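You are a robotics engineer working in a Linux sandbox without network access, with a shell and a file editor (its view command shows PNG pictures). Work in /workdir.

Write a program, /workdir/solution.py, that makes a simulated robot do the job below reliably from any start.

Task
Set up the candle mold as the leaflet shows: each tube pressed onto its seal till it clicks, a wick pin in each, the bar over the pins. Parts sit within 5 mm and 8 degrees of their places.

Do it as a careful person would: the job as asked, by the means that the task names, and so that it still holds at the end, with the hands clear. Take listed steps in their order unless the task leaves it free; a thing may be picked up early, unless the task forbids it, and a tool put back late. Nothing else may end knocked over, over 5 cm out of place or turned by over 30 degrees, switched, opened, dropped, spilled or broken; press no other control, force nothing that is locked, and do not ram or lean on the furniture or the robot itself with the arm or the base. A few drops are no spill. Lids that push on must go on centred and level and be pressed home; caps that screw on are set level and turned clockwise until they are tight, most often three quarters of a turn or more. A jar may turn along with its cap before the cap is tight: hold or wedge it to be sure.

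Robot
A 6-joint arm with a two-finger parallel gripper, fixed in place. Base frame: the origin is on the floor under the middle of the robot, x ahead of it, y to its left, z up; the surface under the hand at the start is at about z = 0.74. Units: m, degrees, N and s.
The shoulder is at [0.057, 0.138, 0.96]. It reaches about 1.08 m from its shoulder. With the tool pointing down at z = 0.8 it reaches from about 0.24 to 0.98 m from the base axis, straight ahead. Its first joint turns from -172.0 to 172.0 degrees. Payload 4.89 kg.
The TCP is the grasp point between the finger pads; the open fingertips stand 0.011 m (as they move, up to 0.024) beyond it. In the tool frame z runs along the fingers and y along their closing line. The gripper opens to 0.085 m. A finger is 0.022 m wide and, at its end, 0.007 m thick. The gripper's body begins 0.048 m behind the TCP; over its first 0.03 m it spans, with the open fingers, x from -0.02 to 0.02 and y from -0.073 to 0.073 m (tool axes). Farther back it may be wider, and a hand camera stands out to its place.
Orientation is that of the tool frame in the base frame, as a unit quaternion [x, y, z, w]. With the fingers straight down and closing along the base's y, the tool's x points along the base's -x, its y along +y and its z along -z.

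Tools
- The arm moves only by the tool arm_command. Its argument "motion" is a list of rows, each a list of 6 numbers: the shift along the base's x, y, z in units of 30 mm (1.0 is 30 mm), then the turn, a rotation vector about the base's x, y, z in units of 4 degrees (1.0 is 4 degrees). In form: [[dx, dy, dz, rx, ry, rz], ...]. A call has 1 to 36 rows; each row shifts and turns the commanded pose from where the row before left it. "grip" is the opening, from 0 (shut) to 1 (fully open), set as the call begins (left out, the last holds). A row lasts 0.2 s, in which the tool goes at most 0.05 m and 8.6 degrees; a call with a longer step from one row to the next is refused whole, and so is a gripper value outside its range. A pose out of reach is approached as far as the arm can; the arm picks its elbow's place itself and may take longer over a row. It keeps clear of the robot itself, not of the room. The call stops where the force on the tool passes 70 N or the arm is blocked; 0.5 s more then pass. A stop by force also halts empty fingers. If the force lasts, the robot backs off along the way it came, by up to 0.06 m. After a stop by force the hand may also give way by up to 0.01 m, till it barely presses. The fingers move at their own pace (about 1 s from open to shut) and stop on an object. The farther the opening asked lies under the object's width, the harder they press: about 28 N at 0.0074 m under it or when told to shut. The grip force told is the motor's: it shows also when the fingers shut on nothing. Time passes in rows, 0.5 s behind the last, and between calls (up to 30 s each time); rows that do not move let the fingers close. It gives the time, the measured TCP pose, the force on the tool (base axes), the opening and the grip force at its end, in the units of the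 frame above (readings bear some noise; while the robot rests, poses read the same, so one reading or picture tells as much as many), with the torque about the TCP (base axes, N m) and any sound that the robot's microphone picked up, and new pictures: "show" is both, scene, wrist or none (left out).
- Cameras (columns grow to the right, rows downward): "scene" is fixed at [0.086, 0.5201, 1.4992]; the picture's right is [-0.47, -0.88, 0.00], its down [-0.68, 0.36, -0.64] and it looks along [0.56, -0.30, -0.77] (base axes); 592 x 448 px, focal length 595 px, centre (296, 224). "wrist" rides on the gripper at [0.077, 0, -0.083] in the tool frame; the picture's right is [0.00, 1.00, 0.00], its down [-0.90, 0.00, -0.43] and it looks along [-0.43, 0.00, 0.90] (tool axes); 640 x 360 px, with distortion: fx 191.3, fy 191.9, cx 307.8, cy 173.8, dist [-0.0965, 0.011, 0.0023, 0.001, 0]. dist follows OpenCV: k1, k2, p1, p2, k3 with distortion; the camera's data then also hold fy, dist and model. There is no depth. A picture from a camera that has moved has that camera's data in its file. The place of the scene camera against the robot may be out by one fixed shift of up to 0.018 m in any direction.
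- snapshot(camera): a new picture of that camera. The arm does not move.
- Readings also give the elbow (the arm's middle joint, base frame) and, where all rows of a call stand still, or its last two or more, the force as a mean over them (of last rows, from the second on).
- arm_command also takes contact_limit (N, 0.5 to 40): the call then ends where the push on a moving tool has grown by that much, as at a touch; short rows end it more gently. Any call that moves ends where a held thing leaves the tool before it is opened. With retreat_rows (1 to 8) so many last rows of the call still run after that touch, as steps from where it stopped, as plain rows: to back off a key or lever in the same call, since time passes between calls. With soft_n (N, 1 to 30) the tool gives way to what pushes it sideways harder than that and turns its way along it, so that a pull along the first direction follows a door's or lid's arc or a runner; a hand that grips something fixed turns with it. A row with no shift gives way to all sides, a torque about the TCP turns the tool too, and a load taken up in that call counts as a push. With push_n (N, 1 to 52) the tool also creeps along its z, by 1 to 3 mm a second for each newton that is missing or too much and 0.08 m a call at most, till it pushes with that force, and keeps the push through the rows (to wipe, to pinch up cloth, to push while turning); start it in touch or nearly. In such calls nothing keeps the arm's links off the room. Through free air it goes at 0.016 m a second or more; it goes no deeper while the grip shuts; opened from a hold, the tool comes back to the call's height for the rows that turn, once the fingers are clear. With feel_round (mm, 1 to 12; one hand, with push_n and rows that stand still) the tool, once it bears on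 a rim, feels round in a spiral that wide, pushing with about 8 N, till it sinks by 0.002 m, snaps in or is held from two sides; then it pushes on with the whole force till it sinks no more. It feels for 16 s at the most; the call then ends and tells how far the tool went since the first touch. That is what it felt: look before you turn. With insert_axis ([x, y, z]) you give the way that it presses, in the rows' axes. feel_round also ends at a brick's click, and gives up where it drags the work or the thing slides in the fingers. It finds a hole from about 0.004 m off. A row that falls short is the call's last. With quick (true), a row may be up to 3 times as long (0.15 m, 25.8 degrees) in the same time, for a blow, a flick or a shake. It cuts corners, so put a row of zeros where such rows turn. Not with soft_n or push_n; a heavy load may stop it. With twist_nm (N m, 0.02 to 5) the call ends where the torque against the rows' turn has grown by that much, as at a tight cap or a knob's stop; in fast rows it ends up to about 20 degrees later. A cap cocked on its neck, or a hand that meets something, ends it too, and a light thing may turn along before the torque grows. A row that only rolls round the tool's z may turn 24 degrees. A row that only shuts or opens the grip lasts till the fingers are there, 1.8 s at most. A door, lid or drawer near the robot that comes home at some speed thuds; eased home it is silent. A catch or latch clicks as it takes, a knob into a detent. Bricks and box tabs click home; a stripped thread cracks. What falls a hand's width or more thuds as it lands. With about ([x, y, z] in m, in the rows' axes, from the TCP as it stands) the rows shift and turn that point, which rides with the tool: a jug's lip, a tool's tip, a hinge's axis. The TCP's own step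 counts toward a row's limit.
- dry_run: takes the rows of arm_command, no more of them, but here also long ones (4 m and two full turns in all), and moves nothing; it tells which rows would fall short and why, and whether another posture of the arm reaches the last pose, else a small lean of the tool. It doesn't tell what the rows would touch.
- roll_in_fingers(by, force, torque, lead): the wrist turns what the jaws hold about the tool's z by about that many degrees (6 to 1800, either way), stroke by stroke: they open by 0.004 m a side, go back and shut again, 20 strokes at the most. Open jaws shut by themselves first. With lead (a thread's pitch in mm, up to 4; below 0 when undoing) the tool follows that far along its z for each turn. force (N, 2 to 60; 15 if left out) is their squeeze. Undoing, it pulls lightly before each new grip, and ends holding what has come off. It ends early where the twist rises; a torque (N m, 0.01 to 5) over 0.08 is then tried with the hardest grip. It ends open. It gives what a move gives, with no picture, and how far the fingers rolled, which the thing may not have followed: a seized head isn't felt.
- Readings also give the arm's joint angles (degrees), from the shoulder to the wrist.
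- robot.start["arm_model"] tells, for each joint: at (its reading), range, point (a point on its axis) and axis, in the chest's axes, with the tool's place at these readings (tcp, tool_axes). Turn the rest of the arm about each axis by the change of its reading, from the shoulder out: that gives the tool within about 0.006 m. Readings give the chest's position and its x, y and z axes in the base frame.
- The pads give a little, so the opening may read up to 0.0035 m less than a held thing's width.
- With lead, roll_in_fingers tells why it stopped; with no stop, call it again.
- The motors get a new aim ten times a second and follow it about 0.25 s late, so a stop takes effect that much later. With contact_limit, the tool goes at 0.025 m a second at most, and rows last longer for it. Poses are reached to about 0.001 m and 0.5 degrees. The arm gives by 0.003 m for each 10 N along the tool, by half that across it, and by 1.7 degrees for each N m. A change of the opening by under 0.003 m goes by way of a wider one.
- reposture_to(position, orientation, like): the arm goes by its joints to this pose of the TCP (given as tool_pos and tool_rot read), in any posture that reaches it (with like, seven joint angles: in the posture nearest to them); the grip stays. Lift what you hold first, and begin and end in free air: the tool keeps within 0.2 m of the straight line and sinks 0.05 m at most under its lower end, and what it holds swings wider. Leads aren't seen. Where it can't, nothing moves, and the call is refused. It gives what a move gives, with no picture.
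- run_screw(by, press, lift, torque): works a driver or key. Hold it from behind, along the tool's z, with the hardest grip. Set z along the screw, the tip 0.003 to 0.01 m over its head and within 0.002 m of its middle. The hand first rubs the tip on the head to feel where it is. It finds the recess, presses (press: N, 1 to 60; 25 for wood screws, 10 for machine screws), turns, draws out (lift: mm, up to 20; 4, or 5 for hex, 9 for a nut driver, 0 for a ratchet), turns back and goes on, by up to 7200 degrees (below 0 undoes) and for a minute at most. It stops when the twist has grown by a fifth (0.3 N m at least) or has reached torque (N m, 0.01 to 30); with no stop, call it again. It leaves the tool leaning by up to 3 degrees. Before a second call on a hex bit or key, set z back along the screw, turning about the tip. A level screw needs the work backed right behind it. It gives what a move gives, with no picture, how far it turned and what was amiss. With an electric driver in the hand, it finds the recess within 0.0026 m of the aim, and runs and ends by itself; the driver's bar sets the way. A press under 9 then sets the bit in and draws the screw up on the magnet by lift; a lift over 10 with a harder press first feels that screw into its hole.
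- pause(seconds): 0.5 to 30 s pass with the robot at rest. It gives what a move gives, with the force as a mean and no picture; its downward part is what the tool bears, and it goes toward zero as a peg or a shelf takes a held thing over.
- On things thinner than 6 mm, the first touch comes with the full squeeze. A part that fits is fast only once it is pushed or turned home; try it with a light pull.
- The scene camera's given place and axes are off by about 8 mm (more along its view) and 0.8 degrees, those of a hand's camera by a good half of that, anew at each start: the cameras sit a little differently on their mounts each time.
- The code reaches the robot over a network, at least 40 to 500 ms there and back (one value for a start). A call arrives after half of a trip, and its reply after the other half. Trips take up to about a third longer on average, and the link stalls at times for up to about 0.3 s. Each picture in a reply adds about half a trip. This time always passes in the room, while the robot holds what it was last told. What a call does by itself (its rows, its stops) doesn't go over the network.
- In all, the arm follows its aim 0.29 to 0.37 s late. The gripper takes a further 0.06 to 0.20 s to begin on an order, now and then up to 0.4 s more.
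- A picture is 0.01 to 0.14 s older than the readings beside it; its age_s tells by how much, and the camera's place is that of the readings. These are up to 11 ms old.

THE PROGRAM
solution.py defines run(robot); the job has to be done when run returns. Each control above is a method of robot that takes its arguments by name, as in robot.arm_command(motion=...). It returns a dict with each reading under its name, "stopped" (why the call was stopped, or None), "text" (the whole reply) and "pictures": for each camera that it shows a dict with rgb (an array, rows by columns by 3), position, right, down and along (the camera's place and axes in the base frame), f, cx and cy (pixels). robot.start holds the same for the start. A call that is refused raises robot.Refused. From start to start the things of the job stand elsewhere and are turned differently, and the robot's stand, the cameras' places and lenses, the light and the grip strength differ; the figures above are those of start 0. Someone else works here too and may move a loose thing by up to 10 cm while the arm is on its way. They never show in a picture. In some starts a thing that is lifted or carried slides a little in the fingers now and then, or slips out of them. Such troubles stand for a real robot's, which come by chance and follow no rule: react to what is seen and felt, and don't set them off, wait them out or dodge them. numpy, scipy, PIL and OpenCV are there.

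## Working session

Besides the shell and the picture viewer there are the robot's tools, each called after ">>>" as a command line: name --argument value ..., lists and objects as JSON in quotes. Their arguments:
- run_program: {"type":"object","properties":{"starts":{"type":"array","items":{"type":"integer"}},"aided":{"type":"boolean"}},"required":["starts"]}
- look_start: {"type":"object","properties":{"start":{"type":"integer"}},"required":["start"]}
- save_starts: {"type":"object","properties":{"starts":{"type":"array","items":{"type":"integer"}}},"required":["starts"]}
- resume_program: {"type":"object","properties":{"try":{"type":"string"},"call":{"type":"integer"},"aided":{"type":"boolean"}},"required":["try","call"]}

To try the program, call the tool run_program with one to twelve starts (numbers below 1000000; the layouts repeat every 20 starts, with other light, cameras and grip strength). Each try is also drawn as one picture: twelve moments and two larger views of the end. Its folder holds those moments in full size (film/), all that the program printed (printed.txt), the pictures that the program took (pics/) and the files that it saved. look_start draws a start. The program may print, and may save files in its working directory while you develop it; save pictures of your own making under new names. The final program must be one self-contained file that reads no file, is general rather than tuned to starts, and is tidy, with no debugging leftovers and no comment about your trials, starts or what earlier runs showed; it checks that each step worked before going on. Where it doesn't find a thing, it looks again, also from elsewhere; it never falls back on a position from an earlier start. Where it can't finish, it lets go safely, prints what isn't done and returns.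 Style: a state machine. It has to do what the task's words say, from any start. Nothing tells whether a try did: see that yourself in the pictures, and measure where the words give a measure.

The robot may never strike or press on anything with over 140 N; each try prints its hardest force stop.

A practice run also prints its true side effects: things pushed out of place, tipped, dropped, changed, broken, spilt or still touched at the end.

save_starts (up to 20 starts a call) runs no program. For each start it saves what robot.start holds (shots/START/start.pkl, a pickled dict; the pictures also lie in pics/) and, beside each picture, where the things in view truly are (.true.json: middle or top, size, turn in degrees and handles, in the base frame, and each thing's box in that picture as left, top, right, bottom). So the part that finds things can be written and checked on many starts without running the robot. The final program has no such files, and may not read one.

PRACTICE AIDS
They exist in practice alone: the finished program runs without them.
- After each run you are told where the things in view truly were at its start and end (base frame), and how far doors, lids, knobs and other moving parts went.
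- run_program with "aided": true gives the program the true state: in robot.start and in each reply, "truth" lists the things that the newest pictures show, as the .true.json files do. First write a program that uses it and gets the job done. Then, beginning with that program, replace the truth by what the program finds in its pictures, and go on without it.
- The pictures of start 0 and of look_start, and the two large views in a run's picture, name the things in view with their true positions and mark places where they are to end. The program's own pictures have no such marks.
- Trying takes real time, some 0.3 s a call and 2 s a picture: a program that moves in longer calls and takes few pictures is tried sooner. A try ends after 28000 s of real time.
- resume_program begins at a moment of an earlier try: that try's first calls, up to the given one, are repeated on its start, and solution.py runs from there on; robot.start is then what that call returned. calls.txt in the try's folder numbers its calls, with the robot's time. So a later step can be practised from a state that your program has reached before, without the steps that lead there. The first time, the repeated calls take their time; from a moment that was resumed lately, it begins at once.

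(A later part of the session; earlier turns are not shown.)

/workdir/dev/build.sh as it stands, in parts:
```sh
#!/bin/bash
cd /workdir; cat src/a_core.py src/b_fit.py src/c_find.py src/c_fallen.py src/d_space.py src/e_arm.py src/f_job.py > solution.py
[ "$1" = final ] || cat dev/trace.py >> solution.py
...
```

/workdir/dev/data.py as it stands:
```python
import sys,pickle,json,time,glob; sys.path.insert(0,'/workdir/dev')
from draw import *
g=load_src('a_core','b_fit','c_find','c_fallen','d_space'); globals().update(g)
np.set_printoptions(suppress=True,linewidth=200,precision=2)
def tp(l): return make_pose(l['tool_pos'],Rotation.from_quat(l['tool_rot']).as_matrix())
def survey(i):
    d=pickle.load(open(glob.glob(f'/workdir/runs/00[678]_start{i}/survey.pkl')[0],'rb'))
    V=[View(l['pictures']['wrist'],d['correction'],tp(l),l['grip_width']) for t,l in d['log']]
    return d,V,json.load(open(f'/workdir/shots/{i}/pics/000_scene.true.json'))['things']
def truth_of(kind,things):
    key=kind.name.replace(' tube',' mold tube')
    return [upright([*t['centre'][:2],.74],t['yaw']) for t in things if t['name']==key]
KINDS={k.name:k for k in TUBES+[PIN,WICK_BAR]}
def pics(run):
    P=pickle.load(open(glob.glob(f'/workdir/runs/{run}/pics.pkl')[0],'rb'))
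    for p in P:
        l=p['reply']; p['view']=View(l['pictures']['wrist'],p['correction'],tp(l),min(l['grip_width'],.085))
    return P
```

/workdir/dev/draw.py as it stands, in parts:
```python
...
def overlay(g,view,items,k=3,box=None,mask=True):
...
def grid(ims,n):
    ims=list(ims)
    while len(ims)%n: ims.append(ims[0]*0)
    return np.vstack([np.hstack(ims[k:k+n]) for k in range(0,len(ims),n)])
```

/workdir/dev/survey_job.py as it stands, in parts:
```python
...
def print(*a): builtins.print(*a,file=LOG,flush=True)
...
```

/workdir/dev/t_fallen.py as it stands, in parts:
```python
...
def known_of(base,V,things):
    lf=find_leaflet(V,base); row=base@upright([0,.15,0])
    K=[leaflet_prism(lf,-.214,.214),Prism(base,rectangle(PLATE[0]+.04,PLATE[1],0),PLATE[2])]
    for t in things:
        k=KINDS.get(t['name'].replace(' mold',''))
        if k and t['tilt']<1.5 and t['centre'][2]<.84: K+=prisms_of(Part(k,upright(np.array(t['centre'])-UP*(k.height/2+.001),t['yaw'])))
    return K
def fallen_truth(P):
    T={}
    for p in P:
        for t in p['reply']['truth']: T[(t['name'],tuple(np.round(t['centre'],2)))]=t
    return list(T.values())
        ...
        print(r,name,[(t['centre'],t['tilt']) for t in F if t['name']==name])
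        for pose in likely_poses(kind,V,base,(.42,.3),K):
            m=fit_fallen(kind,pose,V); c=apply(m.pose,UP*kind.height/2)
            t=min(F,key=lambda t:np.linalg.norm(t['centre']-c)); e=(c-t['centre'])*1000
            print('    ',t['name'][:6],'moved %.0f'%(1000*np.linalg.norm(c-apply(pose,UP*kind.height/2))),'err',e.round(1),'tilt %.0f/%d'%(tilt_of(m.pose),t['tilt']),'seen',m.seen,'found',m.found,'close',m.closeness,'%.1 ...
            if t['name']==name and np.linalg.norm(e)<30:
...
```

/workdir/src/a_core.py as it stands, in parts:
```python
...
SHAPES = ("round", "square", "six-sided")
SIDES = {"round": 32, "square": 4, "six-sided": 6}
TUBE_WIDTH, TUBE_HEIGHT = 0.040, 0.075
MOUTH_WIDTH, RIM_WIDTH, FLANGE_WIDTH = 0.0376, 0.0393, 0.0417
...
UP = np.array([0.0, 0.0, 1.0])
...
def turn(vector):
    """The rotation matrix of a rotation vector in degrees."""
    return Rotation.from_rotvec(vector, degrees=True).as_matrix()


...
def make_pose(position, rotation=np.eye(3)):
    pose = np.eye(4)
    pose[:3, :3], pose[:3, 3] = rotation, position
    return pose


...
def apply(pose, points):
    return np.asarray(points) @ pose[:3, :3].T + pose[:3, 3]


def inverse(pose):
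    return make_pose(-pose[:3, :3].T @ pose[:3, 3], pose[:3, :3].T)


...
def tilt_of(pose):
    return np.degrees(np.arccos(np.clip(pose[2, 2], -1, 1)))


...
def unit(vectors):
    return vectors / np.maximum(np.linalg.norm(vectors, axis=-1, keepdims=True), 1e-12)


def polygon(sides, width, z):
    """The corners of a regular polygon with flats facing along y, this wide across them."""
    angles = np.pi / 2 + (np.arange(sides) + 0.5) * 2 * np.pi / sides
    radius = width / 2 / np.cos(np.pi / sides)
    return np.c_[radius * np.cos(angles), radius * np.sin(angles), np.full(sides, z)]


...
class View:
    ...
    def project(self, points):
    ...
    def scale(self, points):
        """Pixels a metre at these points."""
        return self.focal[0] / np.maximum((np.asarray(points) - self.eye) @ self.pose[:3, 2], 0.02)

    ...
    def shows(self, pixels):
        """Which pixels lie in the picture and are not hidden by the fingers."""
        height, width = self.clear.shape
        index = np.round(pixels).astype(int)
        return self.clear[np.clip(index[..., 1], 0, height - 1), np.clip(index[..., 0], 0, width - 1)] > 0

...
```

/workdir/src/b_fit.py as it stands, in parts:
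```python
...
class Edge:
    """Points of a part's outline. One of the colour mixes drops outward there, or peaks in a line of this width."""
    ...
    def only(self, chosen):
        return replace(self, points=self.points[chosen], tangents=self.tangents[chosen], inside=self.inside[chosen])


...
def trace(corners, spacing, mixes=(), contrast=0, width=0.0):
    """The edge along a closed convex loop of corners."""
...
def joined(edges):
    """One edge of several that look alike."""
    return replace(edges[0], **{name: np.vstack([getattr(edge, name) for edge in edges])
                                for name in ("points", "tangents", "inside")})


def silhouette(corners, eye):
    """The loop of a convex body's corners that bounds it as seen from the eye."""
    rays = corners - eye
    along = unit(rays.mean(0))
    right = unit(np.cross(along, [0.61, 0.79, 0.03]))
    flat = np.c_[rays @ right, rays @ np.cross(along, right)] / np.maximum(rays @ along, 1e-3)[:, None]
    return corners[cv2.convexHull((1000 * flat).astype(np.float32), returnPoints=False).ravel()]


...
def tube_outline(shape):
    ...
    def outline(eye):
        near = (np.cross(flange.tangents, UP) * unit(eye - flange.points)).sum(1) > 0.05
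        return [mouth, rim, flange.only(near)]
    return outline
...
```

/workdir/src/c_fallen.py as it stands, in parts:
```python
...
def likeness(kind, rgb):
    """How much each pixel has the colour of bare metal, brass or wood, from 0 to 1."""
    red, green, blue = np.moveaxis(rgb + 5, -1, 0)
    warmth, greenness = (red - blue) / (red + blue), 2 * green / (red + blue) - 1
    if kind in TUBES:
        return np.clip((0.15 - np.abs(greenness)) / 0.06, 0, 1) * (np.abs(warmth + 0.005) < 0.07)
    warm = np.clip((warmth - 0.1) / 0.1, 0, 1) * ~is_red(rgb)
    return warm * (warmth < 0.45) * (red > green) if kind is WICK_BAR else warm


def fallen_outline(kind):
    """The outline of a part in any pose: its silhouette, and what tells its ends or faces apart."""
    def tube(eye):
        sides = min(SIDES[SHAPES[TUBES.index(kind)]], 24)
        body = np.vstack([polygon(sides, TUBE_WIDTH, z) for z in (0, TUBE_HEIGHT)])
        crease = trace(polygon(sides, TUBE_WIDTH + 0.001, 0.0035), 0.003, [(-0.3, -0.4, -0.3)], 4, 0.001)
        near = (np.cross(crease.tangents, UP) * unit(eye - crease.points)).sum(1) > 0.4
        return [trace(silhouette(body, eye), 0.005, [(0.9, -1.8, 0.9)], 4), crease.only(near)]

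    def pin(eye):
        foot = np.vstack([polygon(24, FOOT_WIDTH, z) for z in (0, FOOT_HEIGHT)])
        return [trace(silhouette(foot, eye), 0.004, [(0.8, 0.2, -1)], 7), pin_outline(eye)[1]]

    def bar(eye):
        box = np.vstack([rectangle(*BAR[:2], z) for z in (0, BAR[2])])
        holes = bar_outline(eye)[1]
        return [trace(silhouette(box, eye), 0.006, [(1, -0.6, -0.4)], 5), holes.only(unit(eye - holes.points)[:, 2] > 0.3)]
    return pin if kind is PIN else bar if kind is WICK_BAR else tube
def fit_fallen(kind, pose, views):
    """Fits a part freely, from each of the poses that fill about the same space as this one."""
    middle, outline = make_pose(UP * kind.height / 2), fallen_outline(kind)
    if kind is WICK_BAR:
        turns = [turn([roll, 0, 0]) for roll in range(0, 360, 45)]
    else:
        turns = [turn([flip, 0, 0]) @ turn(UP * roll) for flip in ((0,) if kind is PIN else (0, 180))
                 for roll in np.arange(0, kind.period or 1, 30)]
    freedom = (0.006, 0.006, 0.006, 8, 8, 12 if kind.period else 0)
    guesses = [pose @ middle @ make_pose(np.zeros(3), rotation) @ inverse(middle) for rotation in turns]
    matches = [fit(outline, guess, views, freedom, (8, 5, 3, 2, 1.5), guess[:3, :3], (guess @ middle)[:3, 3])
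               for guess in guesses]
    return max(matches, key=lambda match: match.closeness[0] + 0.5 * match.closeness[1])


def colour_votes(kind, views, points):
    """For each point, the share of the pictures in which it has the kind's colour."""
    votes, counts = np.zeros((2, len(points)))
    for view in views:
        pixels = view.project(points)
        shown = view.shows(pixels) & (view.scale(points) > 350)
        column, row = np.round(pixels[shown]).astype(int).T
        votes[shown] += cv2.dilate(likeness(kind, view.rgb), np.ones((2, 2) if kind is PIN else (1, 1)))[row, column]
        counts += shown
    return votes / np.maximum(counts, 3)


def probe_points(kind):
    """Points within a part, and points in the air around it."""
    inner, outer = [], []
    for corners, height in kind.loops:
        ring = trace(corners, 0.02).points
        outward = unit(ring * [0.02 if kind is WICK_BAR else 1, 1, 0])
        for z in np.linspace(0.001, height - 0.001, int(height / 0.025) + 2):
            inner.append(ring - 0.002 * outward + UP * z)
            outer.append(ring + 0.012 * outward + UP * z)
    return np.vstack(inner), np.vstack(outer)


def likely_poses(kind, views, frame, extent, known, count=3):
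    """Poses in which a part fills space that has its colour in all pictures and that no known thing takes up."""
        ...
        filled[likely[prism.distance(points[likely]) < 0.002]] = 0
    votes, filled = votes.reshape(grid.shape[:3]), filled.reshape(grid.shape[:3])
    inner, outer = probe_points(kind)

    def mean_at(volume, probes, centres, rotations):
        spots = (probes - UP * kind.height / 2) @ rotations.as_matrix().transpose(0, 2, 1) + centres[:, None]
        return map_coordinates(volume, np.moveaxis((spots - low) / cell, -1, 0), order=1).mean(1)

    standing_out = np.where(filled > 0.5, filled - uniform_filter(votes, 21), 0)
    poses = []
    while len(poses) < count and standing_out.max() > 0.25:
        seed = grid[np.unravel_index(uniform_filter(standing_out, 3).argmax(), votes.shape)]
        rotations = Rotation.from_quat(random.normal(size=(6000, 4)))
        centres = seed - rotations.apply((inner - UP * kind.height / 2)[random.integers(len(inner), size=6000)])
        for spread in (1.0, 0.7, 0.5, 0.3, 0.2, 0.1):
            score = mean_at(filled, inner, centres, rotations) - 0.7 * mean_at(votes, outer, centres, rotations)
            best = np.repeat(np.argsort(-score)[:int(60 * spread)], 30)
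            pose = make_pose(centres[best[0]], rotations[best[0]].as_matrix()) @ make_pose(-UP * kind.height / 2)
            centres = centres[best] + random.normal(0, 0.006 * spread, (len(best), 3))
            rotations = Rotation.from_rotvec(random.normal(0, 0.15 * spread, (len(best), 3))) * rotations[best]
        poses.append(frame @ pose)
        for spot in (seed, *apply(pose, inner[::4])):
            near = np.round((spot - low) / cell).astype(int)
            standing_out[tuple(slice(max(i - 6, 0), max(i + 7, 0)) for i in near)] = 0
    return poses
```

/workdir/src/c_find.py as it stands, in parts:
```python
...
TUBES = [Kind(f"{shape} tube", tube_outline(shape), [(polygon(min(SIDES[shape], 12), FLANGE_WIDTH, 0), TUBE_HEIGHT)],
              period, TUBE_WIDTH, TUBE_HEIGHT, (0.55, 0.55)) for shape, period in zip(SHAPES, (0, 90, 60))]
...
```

View /workdir/v/a.png

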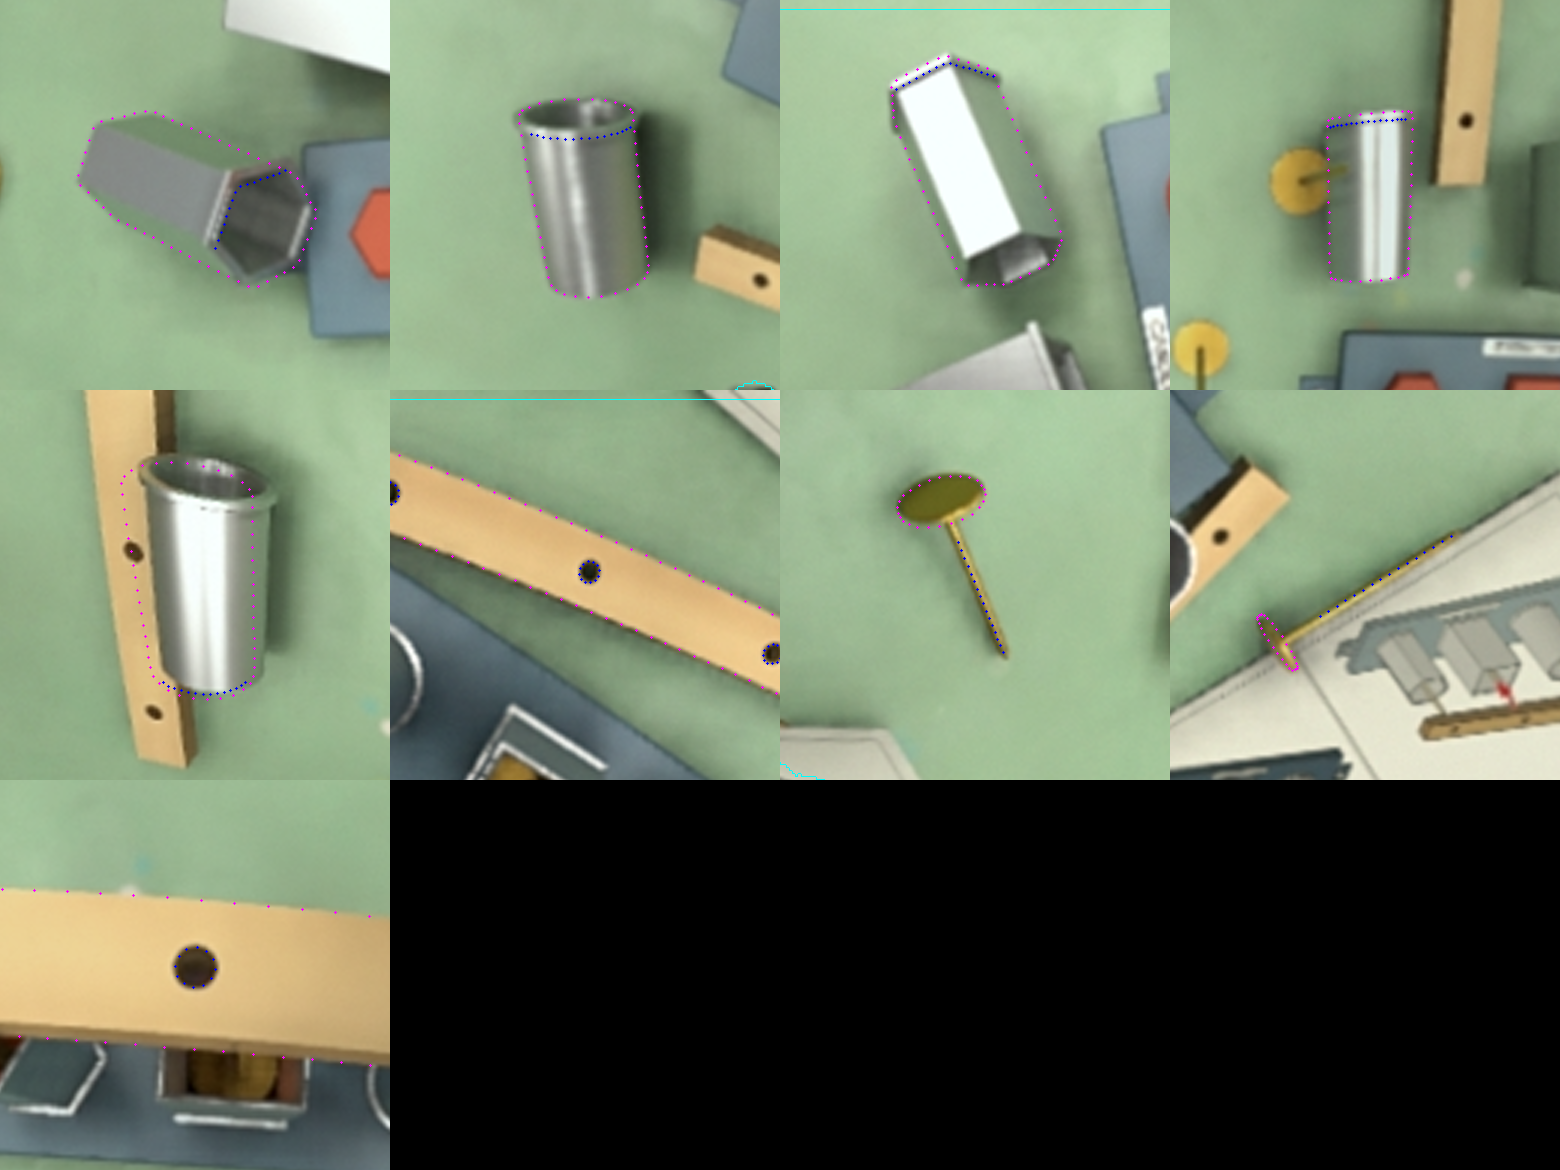

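```bash
cd /workdir && python - <<'E'
p='src/c_fallen.py'; s=open(p).read()
s=s.replace('''        return np.clip((0.15 - np.abs(greenness)) / 0.06, 0, 1) * (np.abs(warmth + 0.005) < 0.07)
''','''        neutral, mirroring = np.clip((0.15 - np.abs(greenness)) / 0.06, 0, 1), np.clip((165 - green) / 40, 0, 0.8)
        return np.maximum(neutral, mirroring) * (warmth > -0.075) * (warmth < 0.11)
''')
old=s[s.index("    def tube(eye):"):s.index("    def pin(eye):")]
new='''    def tube(eye):
        sides = min(SIDES[SHAPES[TUBES.index(kind)]], 24)
        mixes = [(0.2, 0.2, 0.2), (-0.2, -0.2, -0.2), (0.9, -1.8, 0.9), (-0.9, 1.8, -0.9)]
        corners = polygon(sides, TUBE_WIDTH, 0)
        faces = facing(trace(corners, 1), eye) > 0
        ridges = corners[faces != np.roll(faces, 1) if sides > 6 else faces | np.roll(faces, 1)]
        points = (ridges[:, None] + np.outer(np.arange(0.008, TUBE_HEIGHT, 0.006), UP)).reshape(-1, 3)
        edges = [Edge(points, np.tile(UP, (len(points), 1)), mixes, 5, inside=points + [1, 2, 0])]
        for width, z, end_on in ((FLANGE_WIDTH + 0.001, 0, eye[2] < 0), (TUBE_WIDTH, TUBE_HEIGHT, eye[2] > TUBE_HEIGHT)):
            end = trace(polygon(sides, width, z), 0.005, mixes, 5)
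            edges.append(end.only(end_on | (facing(end, eye) > 0)))
        crease = trace(polygon(sides, TUBE_WIDTH + 0.001, 0.0035), 0.003, [(-0.3, -0.4, -0.3)], 4, 0.001)
        return [joined(edges), crease.only(facing(crease, eye) > 0.4)]

'''
s=s.replace(old,new).replace("np.arange(0, kind.period or 1, 30)","np.arange(0, kind.period or 1, 15)").replace("count=3","count=4")
s=s.replace("range(0, 360, 45)","range(0, 360, 30)")
open(p,'w').write(s)
p='src/b_fit.py'; s=open(p).read()
s=s.replace('''        near = (np.cross(flange.tangents, UP) * unit(eye - flange.points)).sum(1) > 0.05
        return [mouth, rim, flange.only(near)]''','''        return [mouth, rim, flange.only(facing(flange, eye) > 0.05)]''')
s=s.replace('''def silhouette(''','''def facing(edge, eye):
    """How squarely the outer wall along a level edge faces the eye, from -1 to 1."""
    return (np.cross(edge.tangents, UP) * unit(eye - edge.points)).sum(1)


def silhouette(''')
open(p,'w').write(s)
E
cd dev && sed -i "s/print('    ',t\['name'\]/if np.linalg.norm(e)<30 or m.closeness[0]>.3: print('    ',t['name']/; s/(.42,.3)/(.38,.3)/" t_fallen.py && python t_fallen.py 014_start0 014_start3 014_start6
```

```text
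014_start0 round mold tube [([0.439, 0.364, 0.762], 92)]
     six-si moved 2 err [-1.1  0.3 -0.5] tilt 79/101 seen [0.9  0.75] found [0.49 0.59] close [0.32 0.43] 5.4s
     round  moved 5 err [-0.6  0.7 -0.7] tilt 91/92 seen [0.81 0.85] found [0.81 0.79] close [0.69 0.69] 5.6s
014_start0 six-sided mold tube [([0.72, 0.215, 0.767], 101)]
     six-si moved 9 err [ 0.5  0.6 -1.9] tilt 79/101 seen [0.89 0.79] found [0.64 0.6 ] close [0.5  0.46] 6.5s
     round  moved 4 err [-1.1  0.8 -1.3] tilt 91/92 seen [0.81 0.85] found [0.65 0.75] close [0.48 0.64] 7.8s
014_start0 square mold tube [([0.625, 0.218, 0.773], 83)]
     six-si moved 6 err [-3.7 -1.4 -4. ] tilt 99/101 seen [0.87 0.94] found [0.42 0.31] close [0.32 0.24] 8.4s
     round  moved 4 err [-2.8  1.5 -2.4] tilt 91/92 seen [0.82 0.79] found [0.5  0.65] close [0.37 0.49] 10.3s
014_start3 round mold tube [([0.369, 0.57, 0.762], 92)]
     six-si moved 6 err [-0.6 -1.   0.6] tilt 92/92 seen [0.96 0.87] found [0.53 0.78] close [0.37 0.59] 4.5s
     round  moved 6 err [ 0.  -0.8 -1.1] tilt 92/92 seen [0.9  0.78] found [0.85 0.97] close [0.73 0.87] 4.8s
     square moved 7 err [-3.4 27.   1.3] tilt 100/92 seen [1. 1.] found [0.2  0.64] close [0.16 0.52] 5.1s
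     six-si moved 4 err [-5.2 -9.6 16.4] tilt 48/92 seen [0.93 0.73] found [0.27 0.28] close [0.19 0.18] 5.3s
014_start3 six-sided mold tube [([0.154, 0.588, 0.761], 92)]
     six-si moved 5 err [-0.7 -1.2 -0.4] tilt 93/92 seen [0.96 0.86] found [0.8  0.82] close [0.63 0.77] 5.6s
     round  moved 5 err [ 0.1 -1.  -1.7] tilt 93/92 seen [0.9  0.81] found [0.53 0.84] close [0.41 0.68] 6.9s
     square moved 11 err [-3.5 26.9  8.7] tilt 99/92 seen [1. 1.] found [0.26 0.42] close [0.17 0.33] 8.1s
     square moved 10 err [ 0.1 -1.3  7. ] tilt 91/92 seen [0.98 1.  ] found [0.53 0.53] close [0.43 0.43] 9.5s
014_start3 square mold tube [([0.251, 0.573, 0.761], 92)]
     six-si moved 5 err [-1.2 -4.8 -7.3] tilt 93/92 seen [0.93 0.89] found [0.51 0.39] close [0.39 0.28] 6.0s
     round  moved 2 err [-8.  -1.8 -5.2] tilt 92/92 seen [0.9  0.84] found [0.43 0.61] close [0.31 0.48] 7.9s
     square moved 7 err [-2.1 27.3  3.1] tilt 99/92 seen [1. 1.] found [0.31 0.59] close [0.21 0.48] 9.8s
     square moved 2 err [ 0.2 -1.2 -0.8] tilt 91/92 seen [0.98 1.  ] found [0.79 0.64] close [0.65 0.54] 11.7s
014_start6 round mold tube [([0.524, 0.213, 0.762], 92)]
     round  moved 6 err [ 0.3  0.5 -1.3] tilt 92/92 seen [0.91 0.88] found [0.78 0.83] close [0.68 0.72] 5.2s
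014_start6 six-sided mold tube [([0.791, 0.311, 0.761], 92)]
     round  moved 5 err [ 0.1  0.4 -2.3] tilt 92/92 seen [0.91 0.88] found [0.53 0.72] close [0.39 0.57] 6.3s
014_start6 square mold tube [([0.768, 0.362, 0.761], 92)]
     round  moved 5 err [ 0.7  1.3 -2.5] tilt 91/92 seen [0.92 0.87] found [0.4  0.61] close [0.27 0.47] 7.7s
```

```bash
cd /workdir/dev && cat > t_votes.py <<'E'
from t_fallen import *
ims=[]
for r in sys.argv[1:]:
    P=[p for p in pics(r) if 'search' in p['where']][-18:]; base=P[0]['base']; V=[p['view'] for p in P[:9]]
    kind=TUBES[1]; row=[]
    v=V[4]; row.append(cv2.resize(np.clip(v.rgb[...,::-1],0,255).astype(np.uint8),(400,225)))
    row.append(cv2.resize(cv2.cvtColor((likeness(kind,v.rgb)*255).astype(np.uint8),cv2.COLOR_GRAY2BGR),(400,225)))
    for z in (.02,.05):
        G=np.stack(np.broadcast_arrays(np.arange(-.4,.4,.002),np.arange(.224,-.2255,-.002)[:,None],z),-1)
        row.append(cv2.cvtColor((colour_votes(kind,V,apply(base,G.reshape(-1,3))).reshape(G.shape[:2])*255).astype(np.uint8),cv2.COLOR_GRAY2BGR))
    ims+=row
cv2.imwrite('/workdir/v/a.png',grid(ims,4))
E
python t_votes.py 014_start0 014_start3 014_start6
```

```text
(no output)
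```

View /workdir/v/a.png

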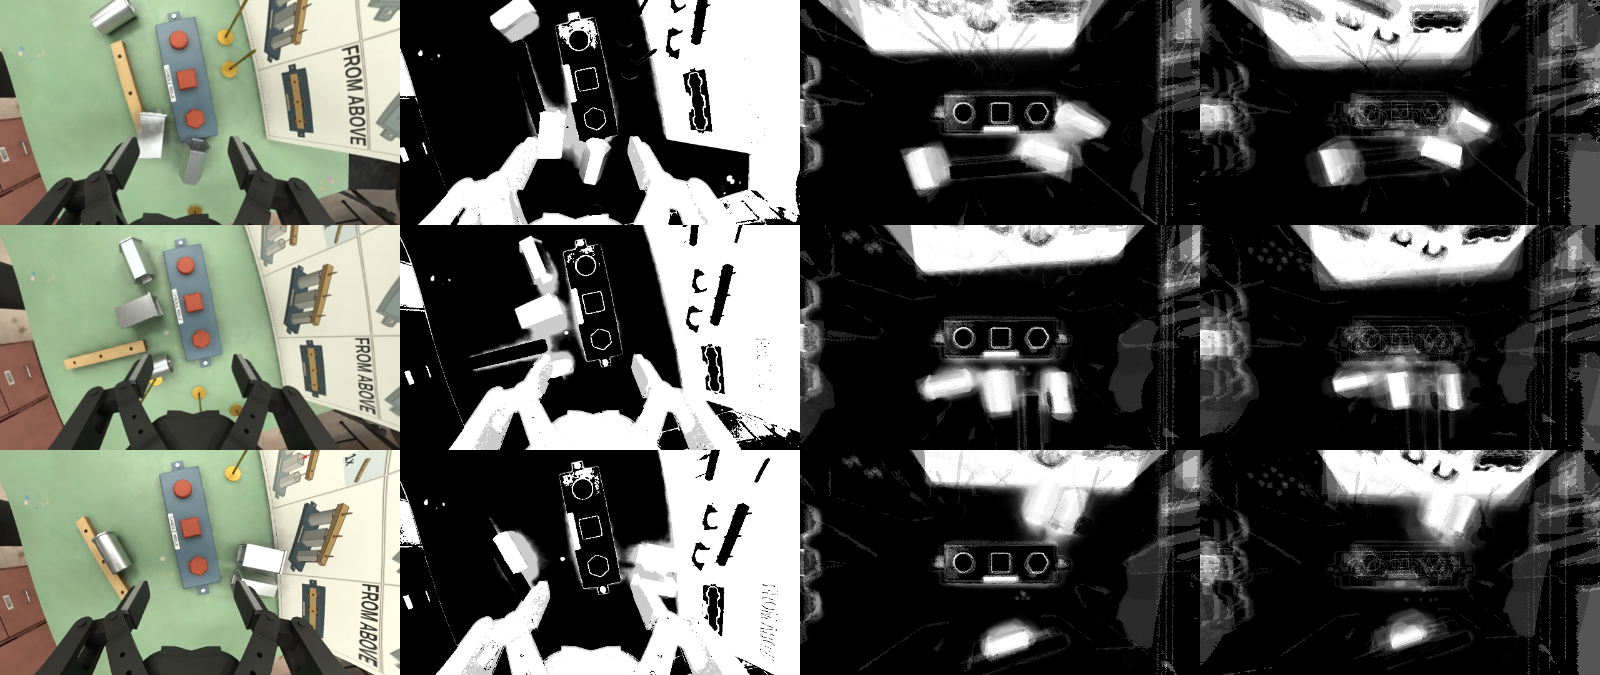

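```bash
cd /workdir/dev && sed -i 's/^        poses.append(frame @ pose)/        poses.append(frame @ pose); DBG and print("seed",seed*1000,"centre",centres[0]*1000,tilt_of(pose),score.max())/' ../src/c_fallen.py && cat > t_seed.py <<'E'
from t_fallen import *
g['DBG']=1
for r in sys.argv[1:]:
    P=[p for p in pics(r) if 'search' in p['where']][-18:]; base=P[0]['base']; V=[p['view'] for p in P[:9]]
    things=fallen_truth(P); K=known_of(base,V,things)
    print(r,[(t['name'][:3],(apply(inverse(base),t['centre'])*1000).round()) for t in things if 'tube' in t['name']])
    likely_poses(TUBES[1],V,base,(.38,.3),K,6)
E
python t_seed.py 014_start0 014_start3 014_start6
```

```text
014_start0 [('rou', array([-151., -112.,   23.])), ('squ', array([ 84., -84.,  34.])), ('six', array([153., -19.,  28.]))]
seed [-16. -32.  18.] centre [ 46.36 -60.79  22.74] 85.33958693963947 0.4630801839891475
seed [188. -28.  30.] centre [150.04 -21.13  29.51] 110.22550095158694 0.5549588747216433
seed [-152. -144.   30.] centre [-150.66 -110.87   18.1 ] 89.80040120785971 0.6456657415845692
seed [-380.  280.  174.] centre [-345.44  273.03  137.49] 178.9289892307043 0.48798417130807614
seed [108. -96.  54.] centre [ 85.21 -79.61  24.97] 89.9143528676868 0.6246193682382692
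seed [-148.  -80.   50.] centre [-149.89 -112.26   18.95] 89.25766175421161 0.6371363433249645
014_start3 [('rou', array([ 114., -109.,   23.])), ('squ', array([  -4., -106.,   22.])), ('six', array([-101.,  -91.,   22.]))]
seed [-140. -100.   30.] centre [-102.38  -92.28   17.49] 89.42639509487454 0.6715254642899117
seed [ 112. -144.   30.] centre [ 107.67 -109.57   18.91] 88.68855554811788 0.6320720442719996
seed [ 24. -32.  18.] centre [ -3.56 -80.37  18.56] 90.62302653168844 0.5480152077452887
seed [  12. -136.   34.] centre [  -4.37 -107.14   18.69] 90.01506340946467 0.6916176885975235
seed [228. 172.  22.] centre [173.01 161.91  49.33] 86.1809027211225 0.5319673585407572
seed [376. -36. 158.] centre [351.43  26.55 143.09] 58.199929974701405 0.44051417367516954
014_start6 [('rou', array([  15., -159.,   23.])), ('squ', array([ 83., 119.,  22.])), ('six', array([135.,  99.,  22.]))]
seed [ 20. -32.  18.] centre [  3.47 -42.52  37.17] 17.426288041074358 0.246824118046804
seed [  48. -152.   30.] centre [  12.07 -154.28   19.35] 90.24768308678813 0.6674550696464325
seed [-224.  184.  198.] centre [-256.42  161.98  176.53] 89.94769546353386 0.36176972689420006
seed [376. -32. 154.] centre [354.23  26.43 131.85] 123.19322471811769 0.39739030124686014
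seed [-136.  172.   18.] centre [-82.61 155.86  68.78] 134.73531833803955 0.49711758514728366
seed [-336.  268.  102.] centre [-355.35  207.11   97.54] 84.60062296356875 0.5163761541107756
```

```bash
cd /workdir && python - <<'E'
p='src/c_fallen.py'; s=open(p).read()
old=s[s.index("    standing_out = np.where"):]
new='''    blobs = uniform_filter(filled, max(int(0.7 * kind.width / cell), 2), mode="constant")
    blobs -= 0.5 * uniform_filter(votes, 21) + grid[..., 2]
    offers = []
    while len(offers) < 2 * count and blobs.max() > 0.25:
        seed = grid[np.unravel_index(blobs.argmax(), blobs.shape)]
        rotations = Rotation.from_quat(random.normal(size=(6000, 4)))
        centres = seed - rotations.apply(inner[random.integers(len(inner), size=6000)] * random.random((6000, 1)) ** 0.3)
        for spread in (1.0, 0.7, 0.5, 0.3, 0.2, 0.1):
            score = mean_at(filled, inner, centres, rotations) - 0.6 * mean_at(votes, outer, centres, rotations)
            best = np.repeat(np.argsort(-score)[:int(60 * spread)], 30)
            pose = make_pose(centres[best[0]], rotations[best[0]].as_matrix())
            centres = centres[best] + random.normal(0, 0.006 * spread, (len(best), 3))
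            rotations = Rotation.from_rotvec(random.normal(0, 0.15 * spread, (len(best), 3))) * rotations[best]
        offers.append((score.max() - pose[2, 3], frame @ pose @ make_pose(-UP * kind.height / 2)))
        for spot in (seed, *apply(pose, inner[::4])):
            near = np.round((spot - low) / cell).astype(int)
            blobs[tuple(slice(max(i - 4, 0), max(i + 5, 0)) for i in near)] = 0
    return [pose for _, pose in sorted(offers, key=lambda offer: -offer[0])[:count]]
'''
s=s.replace(old,new)
s=s.replace("spots = (probes - UP * kind.height / 2) @ rot","spots = probes @ rot")
s=s.replace('''    return np.vstack(inner), np.vstack(outer)''','''    return np.vstack(inner) - UP * kind.height / 2, np.vstack(outer) - UP * kind.height / 2''')
s=s.replace('"""Points within a part, and points in the air around it."""','"""Points within a part, and points in the air around it, reckoned from its middle."""')
s=s.replace("return votes / np.maximum(counts, 3)","return votes / np.maximum(counts + 0.5, 3)")
open(p,'w').write(s)
E
cd dev; python t_fallen.py 014_start0 014_start3 014_start6 014_start1 014_start2 | cut -c1-150
```

```text
014_start0 square mold tube [([0.625, 0.218, 0.773], 83)]
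     round  moved 1 err [ 0.1 -0.1 -2.8] tilt 90/92 seen [0.81 0.8 ] found [0.52 0.57] close [0.38 0.47] 7.0s
     round  moved 5 err [-2.9  1.7 -2.7] tilt 91/92 seen [0.82 0.79] found [0.51 0.65] close [0.36 0.49] 8.9s
     square moved 15 err [-0.4  0.9 -1.9] tilt 83/83 seen [0.95 1.  ] found [0.84 0.53] close [0.65 0.5 ] 10.9s
     square moved 8 err [-0.8  0.9 -1.5] tilt 83/83 seen [0.95 1.  ] found [0.83 0.52] close [0.65 0.48] 12.9s
014_start0 six-sided mold tube [([0.72, 0.215, 0.767], 101)]
     round  moved 5 err [-1.2  0.9 -1.3] tilt 91/92 seen [0.81 0.85] found [0.64 0.75] close [0.47 0.63] 5.8s
     round  moved 3 err [-1.1  0.8 -1.3] tilt 91/92 seen [0.81 0.85] found [0.64 0.75] close [0.47 0.64] 7.1s
     six-si moved 11 err [ 0.   0.7 -2. ] tilt 79/101 seen [0.89 0.79] found [0.66 0.52] close [0.52 0.38] 8.4s
     six-si moved 11 err [ 0.2  0.7 -2. ] tilt 79/101 seen [0.89 0.79] found [0.66 0.53] close [0.52 0.4 ] 9.7s
014_start0 round mold tube [([0.439, 0.364, 0.762], 92)]
     round  moved 5 err [-0.7  0.7 -0.7] tilt 91/92 seen [0.81 0.85] found [0.81 0.79] close [0.69 0.69] 5.7s
     round  moved 6 err [-0.6  0.7 -0.7] tilt 91/92 seen [0.81 0.85] found [0.82 0.78] close [0.7  0.67] 6.0s
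     square moved 11 err [ 1.3  1.8 -1.3] tilt 83/83 seen [0.95 1.  ] found [0.41 0.48] close [0.3  0.38] 6.3s
     square moved 11 err [ 1.9  2.1 -1.5] tilt 82/83 seen [0.95 1.  ] found [0.4  0.51] close [0.29 0.35] 6.6s
014_start3 square mold tube [([0.251, 0.573, 0.761], 92)]
     square moved 2 err [ 0.2 -1.2 -0.8] tilt 91/92 seen [0.98 1.  ] found [0.8  0.64] close [0.66 0.54] 6.4s
     square moved 3 err [ 0.2 -1.2 -0.8] tilt 91/92 seen [0.98 1.  ] found [0.79 0.64] close [0.65 0.54] 8.3s
     six-si moved 4 err [-1.3 -4.5 -7.3] tilt 93/92 seen [0.95 0.91] found [0.51 0.38] close [0.38 0.29] 10.4s
     six-si moved 5 err [-1.2 -4.6 -7.3] tilt 93/92 seen [0.95 0.91] found [0.51 0.38] close [0.39 0.28] 12.4s
014_start3 six-sided mold tube [([0.154, 0.588, 0.761], 92)]
     six-si moved 5 err [-0.7 -1.2 -0.4] tilt 93/92 seen [0.96 0.86] found [0.8  0.82] close [0.63 0.77] 5.8s
     six-si moved 4 err [-0.7 -1.2 -0.4] tilt 93/92 seen [0.96 0.86] found [0.8  0.82] close [0.63 0.77] 7.1s
     six-si moved 2 err [-0.7 -1.2 -0.4] tilt 93/92 seen [0.96 0.86] found [0.8  0.82] close [0.63 0.77] 8.4s
     square moved 11 err [-0.4 -1.3  6.5] tilt 91/92 seen [0.98 1.  ] found [0.53 0.5 ] close [0.42 0.4 ] 9.8s
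014_start3 round mold tube [([0.369, 0.57, 0.762], 92)]
     six-si moved 7 err [-0.6 -1.   0.6] tilt 92/92 seen [0.97 0.88] found [0.52 0.81] close [0.38 0.59] 5.2s
     square moved 5 err [-1.6 -2.7 -1.2] tilt 83/92 seen [0.98 1.  ] found [0.33 0.7 ] close [0.21 0.49] 5.5s
     six-si moved 6 err [-0.6 -1.   0.5] tilt 92/92 seen [0.97 0.89] found [0.56 0.79] close [0.39 0.57] 5.8s
     square moved 6 err [-1.7 -1.2  1.1] tilt 92/92 seen [0.98 1.  ] found [0.42 0.54] close [0.32 0.45] 6.1s
014_start6 square mold tube [([0.768, 0.362, 0.761], 92)]
     round  moved 4 err [-0.7  1.6 -5.9] tilt 95/92 seen [0.92 0.87] found [0.39 0.64] close [0.28 0.43] 6.3s
     round  moved 5 err [ 0.5  1.1 -2.4] tilt 92/92 seen [0.92 0.87] found [0.37 0.59] close [0.28 0.44] 8.2s
     round  moved 5 err [-0.6  1.9 -5.5] tilt 96/92 seen [0.92 0.87] found [0.4  0.66] close [0.28 0.46] 10.2s
     six-si moved 13 err [-0.3  2.4 -1.3] tilt 90/92 seen [0.85 0.82] found [0.46 0.42] close [0.29 0.3 ] 12.1s
014_start6 six-sided mold tube [([0.791, 0.311, 0.761], 92)]
     round  moved 6 err [ 0.1  0.4 -2.3] tilt 92/92 seen [0.91 0.88] found [0.53 0.72] close [0.39 0.57] 5.3s
     round  moved 6 err [ 0.1  0.4 -2.3] tilt 92/92 seen [0.91 0.88] found [0.53 0.72] close [0.39 0.57] 6.6s
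     round  moved 5 err [ 0.1  0.5 -2.3] tilt 92/92 seen [0.91 0.88] found [0.53 0.73] close [0.39 0.56] 7.9s
     round  moved 5 err [ 0.1  0.5 -2.3] tilt 92/92 seen [0.91 0.88] found [0.54 0.73] close [0.4  0.56] 9.1s
014_start6 round mold tube [([0.524, 0.213, 0.762], 92)]
     round  moved 6 err [ 0.3  0.5 -1.3] tilt 92/92 seen [0.91 0.89] found [0.78 0.84] close [0.69 0.72] 4.8s
     round  moved 5 err [ 0.3  0.5 -1.3] tilt 92/92 seen [0.91 0.87] found [0.78 0.82] close [0.69 0.71] 5.1s
     round  moved 5 err [ 0.3  0.5 -1.3] tilt 92/92 seen [0.91 0.89] found [0.78 0.84] close [0.69 0.71] 5.4s
     six-si moved 13 err [ 5.8  1.5 -3.6] tilt 91/92 seen [0.85 0.74] found [0.44 0.6 ] close [0.29 0.43] 5.7s
014_start1 wick pin [([0.46, 0.614, 0.749], 98), ([0.597, 0.567, 0.749], 99)]
     wick p moved 6 err [-0.3  2.6 -2.3] tilt 98/98 seen [0.78 0.74] found [0.85 1.  ] close [0.58 0.96] 4.0s
     wick p moved 6 err [-0.3  2.6 -2.3] tilt 98/98 seen [0.78 0.74] found [0.86 1.  ] close [0.58 0.96] 4.1s
014_start1 wick bar [([0.628, 0.442, 0.747], 180)]
     wick b moved 2 err [-0.9 -0.5 -1.3] tilt 4/180 seen [1. 1.] found [0.66 1.  ] close [0.61 0.94] 5.1s
     wick b moved 4 err [-0.6  0.  -1.5] tilt 11/180 seen [1. 1.] found [0.74 1.  ] close [0.6  0.84] 6.9s
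     wick b moved 2 err [-0.9 -0.5 -1.3] tilt 4/180 seen [1. 1.] found [0.66 1.  ] close [0.61 0.94] 8.6s
     wick b moved 0 err [-0.9 -0.6 -1.3] tilt 3/180 seen [1. 1.] found [0.66 1.  ] close [0.61 0.95] 10.3s
014_start2 wick bar [([0.631, 0.401, 0.871], 0)]
     wick b moved 1 err [ 0.9  0.3 -1.2] tilt 0/0 seen [0.94 0.93] found [0.88 1.  ] close [0.78 0.91] 5.4s
     wick b moved 1 err [ 0.9  0.3 -1.2] tilt 0/0 seen [0.94 0.93] found [0.88 1.  ] close [0.78 0.91] 7.1s
     wick b moved 2 err [ 0.9  0.3 -1.2] tilt 0/0 seen [0.94 0.93] found [0.88 1.  ] close [0.78 0.9 ] 8.7s
```

```bash
cd /workdir && python - <<'E'
p='src/c_fallen.py'; s=open(p).read()
s=s.replace('''        offers.append((score.max() - pose[2, 3], frame @ pose @ make_pose(-UP * kind.height / 2)))
        for spot in (seed, *apply(pose, inner[::4])):
            near = np.round((spot - low) / cell).astype(int)
            blobs[tuple(slice(max(i - 4, 0), max(i + 5, 0)) for i in near)] = 0
    return [pose for _, pose in sorted(offers, key=lambda offer: -offer[0])[:count]]
''','''        repeated = any(np.linalg.norm((other - pose)[:3, 3]) < 0.012 for _, other in offers)
        offers.append((score.max() - pose[2, 3] - repeated, pose))
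        for spot in (seed, *apply(pose, inner)):
            near = np.round((spot - low) / cell).astype(int)
            blobs[tuple(slice(max(i - 5, 0), max(i + 6, 0)) for i in near)] = 0
    offers.sort(key=lambda offer: -offer[0])
    return [frame @ pose @ make_pose(-UP * kind.height / 2) for score, pose in offers[:count] if score > 0.1]
''')
s=s.replace("    return max(matches, key=lambda match: match.closeness[0] + 0.5 * match.closeness[1])","    global LAST; LAST=matches\n    return max(matches, key=lambda match: match.closeness[0] + 0.5 * match.closeness[1])")
open(p,'w').write(s)
p='dev/t_fallen.py'; s=open(p).read()
s=s.replace("m=fit_fallen(kind,pose,V);","m=fit_fallen(kind,fit_fallen(kind,pose,V).pose,V); opp=[x.closeness for x in g['LAST'] if x.pose[:3,2]@m.pose[:3,2]<0]; opp=max(opp,key=lambda c:c[0]+.5*c[1]) if opp else '';")
s=s.replace("'seen',m.seen,","").replace("'%.1fs'%(time.time()-t0))","'flipped',opp)").replace("if np.linalg.norm(e)<30 or m.closeness[0]>.3: print","if t['name']==name and np.linalg.norm(e)<30 or (np.linalg.norm(e)>30 and m.closeness[0]>.2): print")
open(p,'w').write(s)
E
cd dev; python t_fallen.py 014_start0 014_start3 014_start6 014_start1 014_start2 | cut -c1-150
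```

```text
014_start0 square mold tube [([0.625, 0.218, 0.773], 83)]
     square moved 15 err [-0.8  0.9 -1.4] tilt 83/83 found [0.85 0.56] close [0.65 0.5 ] flipped [0.6  0.09]
     square moved 13 err [ 8.4 10.3 -2.5] tilt 23/83 found [0.22 0.47] close [0.16 0.37] flipped [0.19 0.01]
014_start0 round mold tube [([0.439, 0.364, 0.762], 92)]
     round  moved 5 err [-0.6  0.7 -0.7] tilt 91/92 found [0.81 0.79] close [0.69 0.69] flipped [0.64 0.05]
     square moved 13 err [ 15.6 -27.6  -0.8] tilt 57/83 found [0.27 0.  ] close [0.2 0. ] flipped [0.16 0.04]
014_start0 six-sided mold tube [([0.72, 0.215, 0.767], 101)]
     six-si moved 10 err [ 0.   0.7 -2. ] tilt 79/101 found [0.67 0.52] close [0.53 0.38] flipped [0.55 0.22]
014_start3 square mold tube [([0.251, 0.573, 0.761], 92)]
     square moved 2 err [ 0.2 -1.2 -0.8] tilt 91/92 found [0.79 0.64] close [0.65 0.54] flipped [0.63 0.06]
     round  moved 24 err [ 33.2 279.8   9. ] tilt 87/92 found [0.41 0.14] close [0.31 0.09] flipped [0.33 0.01]
014_start3 round mold tube [([0.369, 0.57, 0.762], 92)]
     round  moved 5 err [ 0.  -0.8 -1.1] tilt 92/92 found [0.85 0.97] close [0.73 0.87] flipped [0.38 0.26]
     round  moved 25 err [ 61.5 282.4  10.3] tilt 90/92 found [0.42 0.02] close [0.32 0.02] flipped [0.29 0.  ]
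014_start3 six-sided mold tube [([0.154, 0.588, 0.761], 92)]
     six-si moved 4 err [-0.7 -1.2 -0.4] tilt 93/92 found [0.8  0.82] close [0.63 0.77] flipped [0.41 0.42]
     round  moved 9 err [ 32.2 272.   20.2] tilt 97/92 found [0.32 0.16] close [0.24 0.13] flipped [0.28 0.04]
014_start6 square mold tube [([0.768, 0.362, 0.761], 92)]
     square moved 9 err [ 0.4  0.8 -1.7] tilt 92/92 found [0.78 0.95] close [0.61 0.88] flipped [0.35 0.9 ]
     square moved 21 err [-21.5 101.2  12.4] tilt 96/92 found [0.38 0.27] close [0.29 0.16] flipped [0.31 0.05]
014_start6 round mold tube [([0.524, 0.213, 0.762], 92)]
     round  moved 6 err [ 0.3  0.5 -1.3] tilt 92/92 found [0.78 0.84] close [0.69 0.72] flipped [0.49 0.29]
     six-si moved 48 err [110.9  -7.9   4. ] tilt 79/92 found [0.4  0.38] close [0.28 0.28] flipped [0.27 0.09]
014_start6 six-sided mold tube [([0.791, 0.311, 0.761], 92)]
     six-si moved 16 err [-0.5  0.7 -1.9] tilt 88/92 found [0.7 0.3] close [0.53 0.23] flipped [0.51 0.11]
     six-si moved 16 err [82.1 -5.3 24.1] tilt 114/92 found [0.32 0.35] close [0.24 0.21] flipped [0.25 0.03]
014_start1 wick bar [([0.628, 0.442, 0.747], 180)]
     wick b moved 4 err [-0.9 -0.6 -1.3] tilt 3/180 found [0.66 1.  ] close [0.61 0.95] flipped [0.68 0.  ]
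     wick b moved 2 err [-167.5 -350.6   85.8] tilt 57/180 found [0.23 0.05] close [0.21 0.03] flipped [0.15 0.  ]
     wick p moved 20 err [-131.4  -75.6   69.7] tilt 109/98 found [0.3  0.29] close [0.25 0.18] flipped [0.21 0.1 ]
     wick p moved 42 err [-92.1  52.5  77. ] tilt 131/98 found [0.4  0.31] close [0.35 0.21] flipped [0.37 0.  ]
014_start1 wick pin [([0.46, 0.614, 0.749], 98), ([0.597, 0.567, 0.749], 99)]
     wick p moved 6 err [-0.3  2.6 -2.3] tilt 98/98 found [0.85 1.  ] close [0.58 0.96] flipped 
     wick p moved 3 err [-2.5  0.3 -1.6] tilt 98/99 found [0.73 0.92] close [0.49 0.79] flipped 
014_start2 wick bar [([0.631, 0.401, 0.871], 0)]
     wick b moved 1 err [ 0.9  0.3 -1.2] tilt 0/0 found [0.88 1.  ] close [0.78 0.91] flipped [0.79 0.  ]
     wick b moved 13 err [-139.7 -278.6  -43. ] tilt 12/0 found [0.28 0.15] close [0.25 0.11] flipped [0.28 0.  ]
     wick b moved 35 err [-293.5  279.2 -100.8] tilt 114/0 found [0.36 0.15] close [0.27 0.11] flipped [0.27 0.  ]
     wick b moved 17 err [-119.1 -280.4  -39.3] tilt 21/0 found [0.25 0.  ] close [0.21 0.  ] flipped [0.21 0.  ]
```

```bash
cd /workdir/dev && cat > t_flip.py <<'E'
from t_fallen import *
import os
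if not os.path.exists('/workdir/v/flip.pkl'):
    S=[]
    for r in ('014_start0','014_start3','014_start6'):
        P=[p for p in pics(r) if 'search' in p['where']][-18:]; base=P[0]['base']; V=[p['view'] for p in P[:9]]
        things=fallen_truth(P); K=known_of(base,V,things)
        for k,kind in enumerate(TUBES):
            t=[t for t in things if t['name'].replace(' mold','')==kind.name][0]
            pose=min(likely_poses(kind,V,base,(.38,.3),K),key=lambda p:np.linalg.norm(apply(p,UP*.0375)-t['centre']))
            pose=fit_fallen(kind,fit_fallen(kind,pose,V).pose,V).pose
            if (tilt_of(pose)>90)!=(t['tilt']>90): pose=pose@make_pose(UP*.075,turn([180,0,0]))
            S.append((r,k,pose))
    pickle.dump(S,open('/workdir/v/flip.pkl','wb'))
S=pickle.load(open('/workdir/v/flip.pkl','rb'))
VV={r:[p['view'] for p in pics(r) if 'search' in p['where']][-18:] for r in {s[0] for s in S}}
ims=[]
for r,k,pose in S:
    c=apply(pose,UP*.0375); vs=sorted(VV[r],key=lambda v:-v.scale(c)*v.shows(v.project(c))*(abs(v.project(c)-v.centre)<[230,130]).all())
    if k==2:
      for v in vs[:6]:
        x,y=np.clip(v.project(c)-55,0,[530,250]).astype(int); im=overlay(g,v,[],4,(x,y,110,110))
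        p=(v.project(apply(pose,[0,0,-.015]))-[x,y])*4; cv2.circle(im,p.astype(int),4,(0,0,255),-1); ims.append(cv2.resize(im,(266,266),interpolation=cv2.INTER_AREA))
cv2.imwrite('/workdir/v/a.png',grid(ims,6))
E
python t_flip.py
```

```text
(no output)
```

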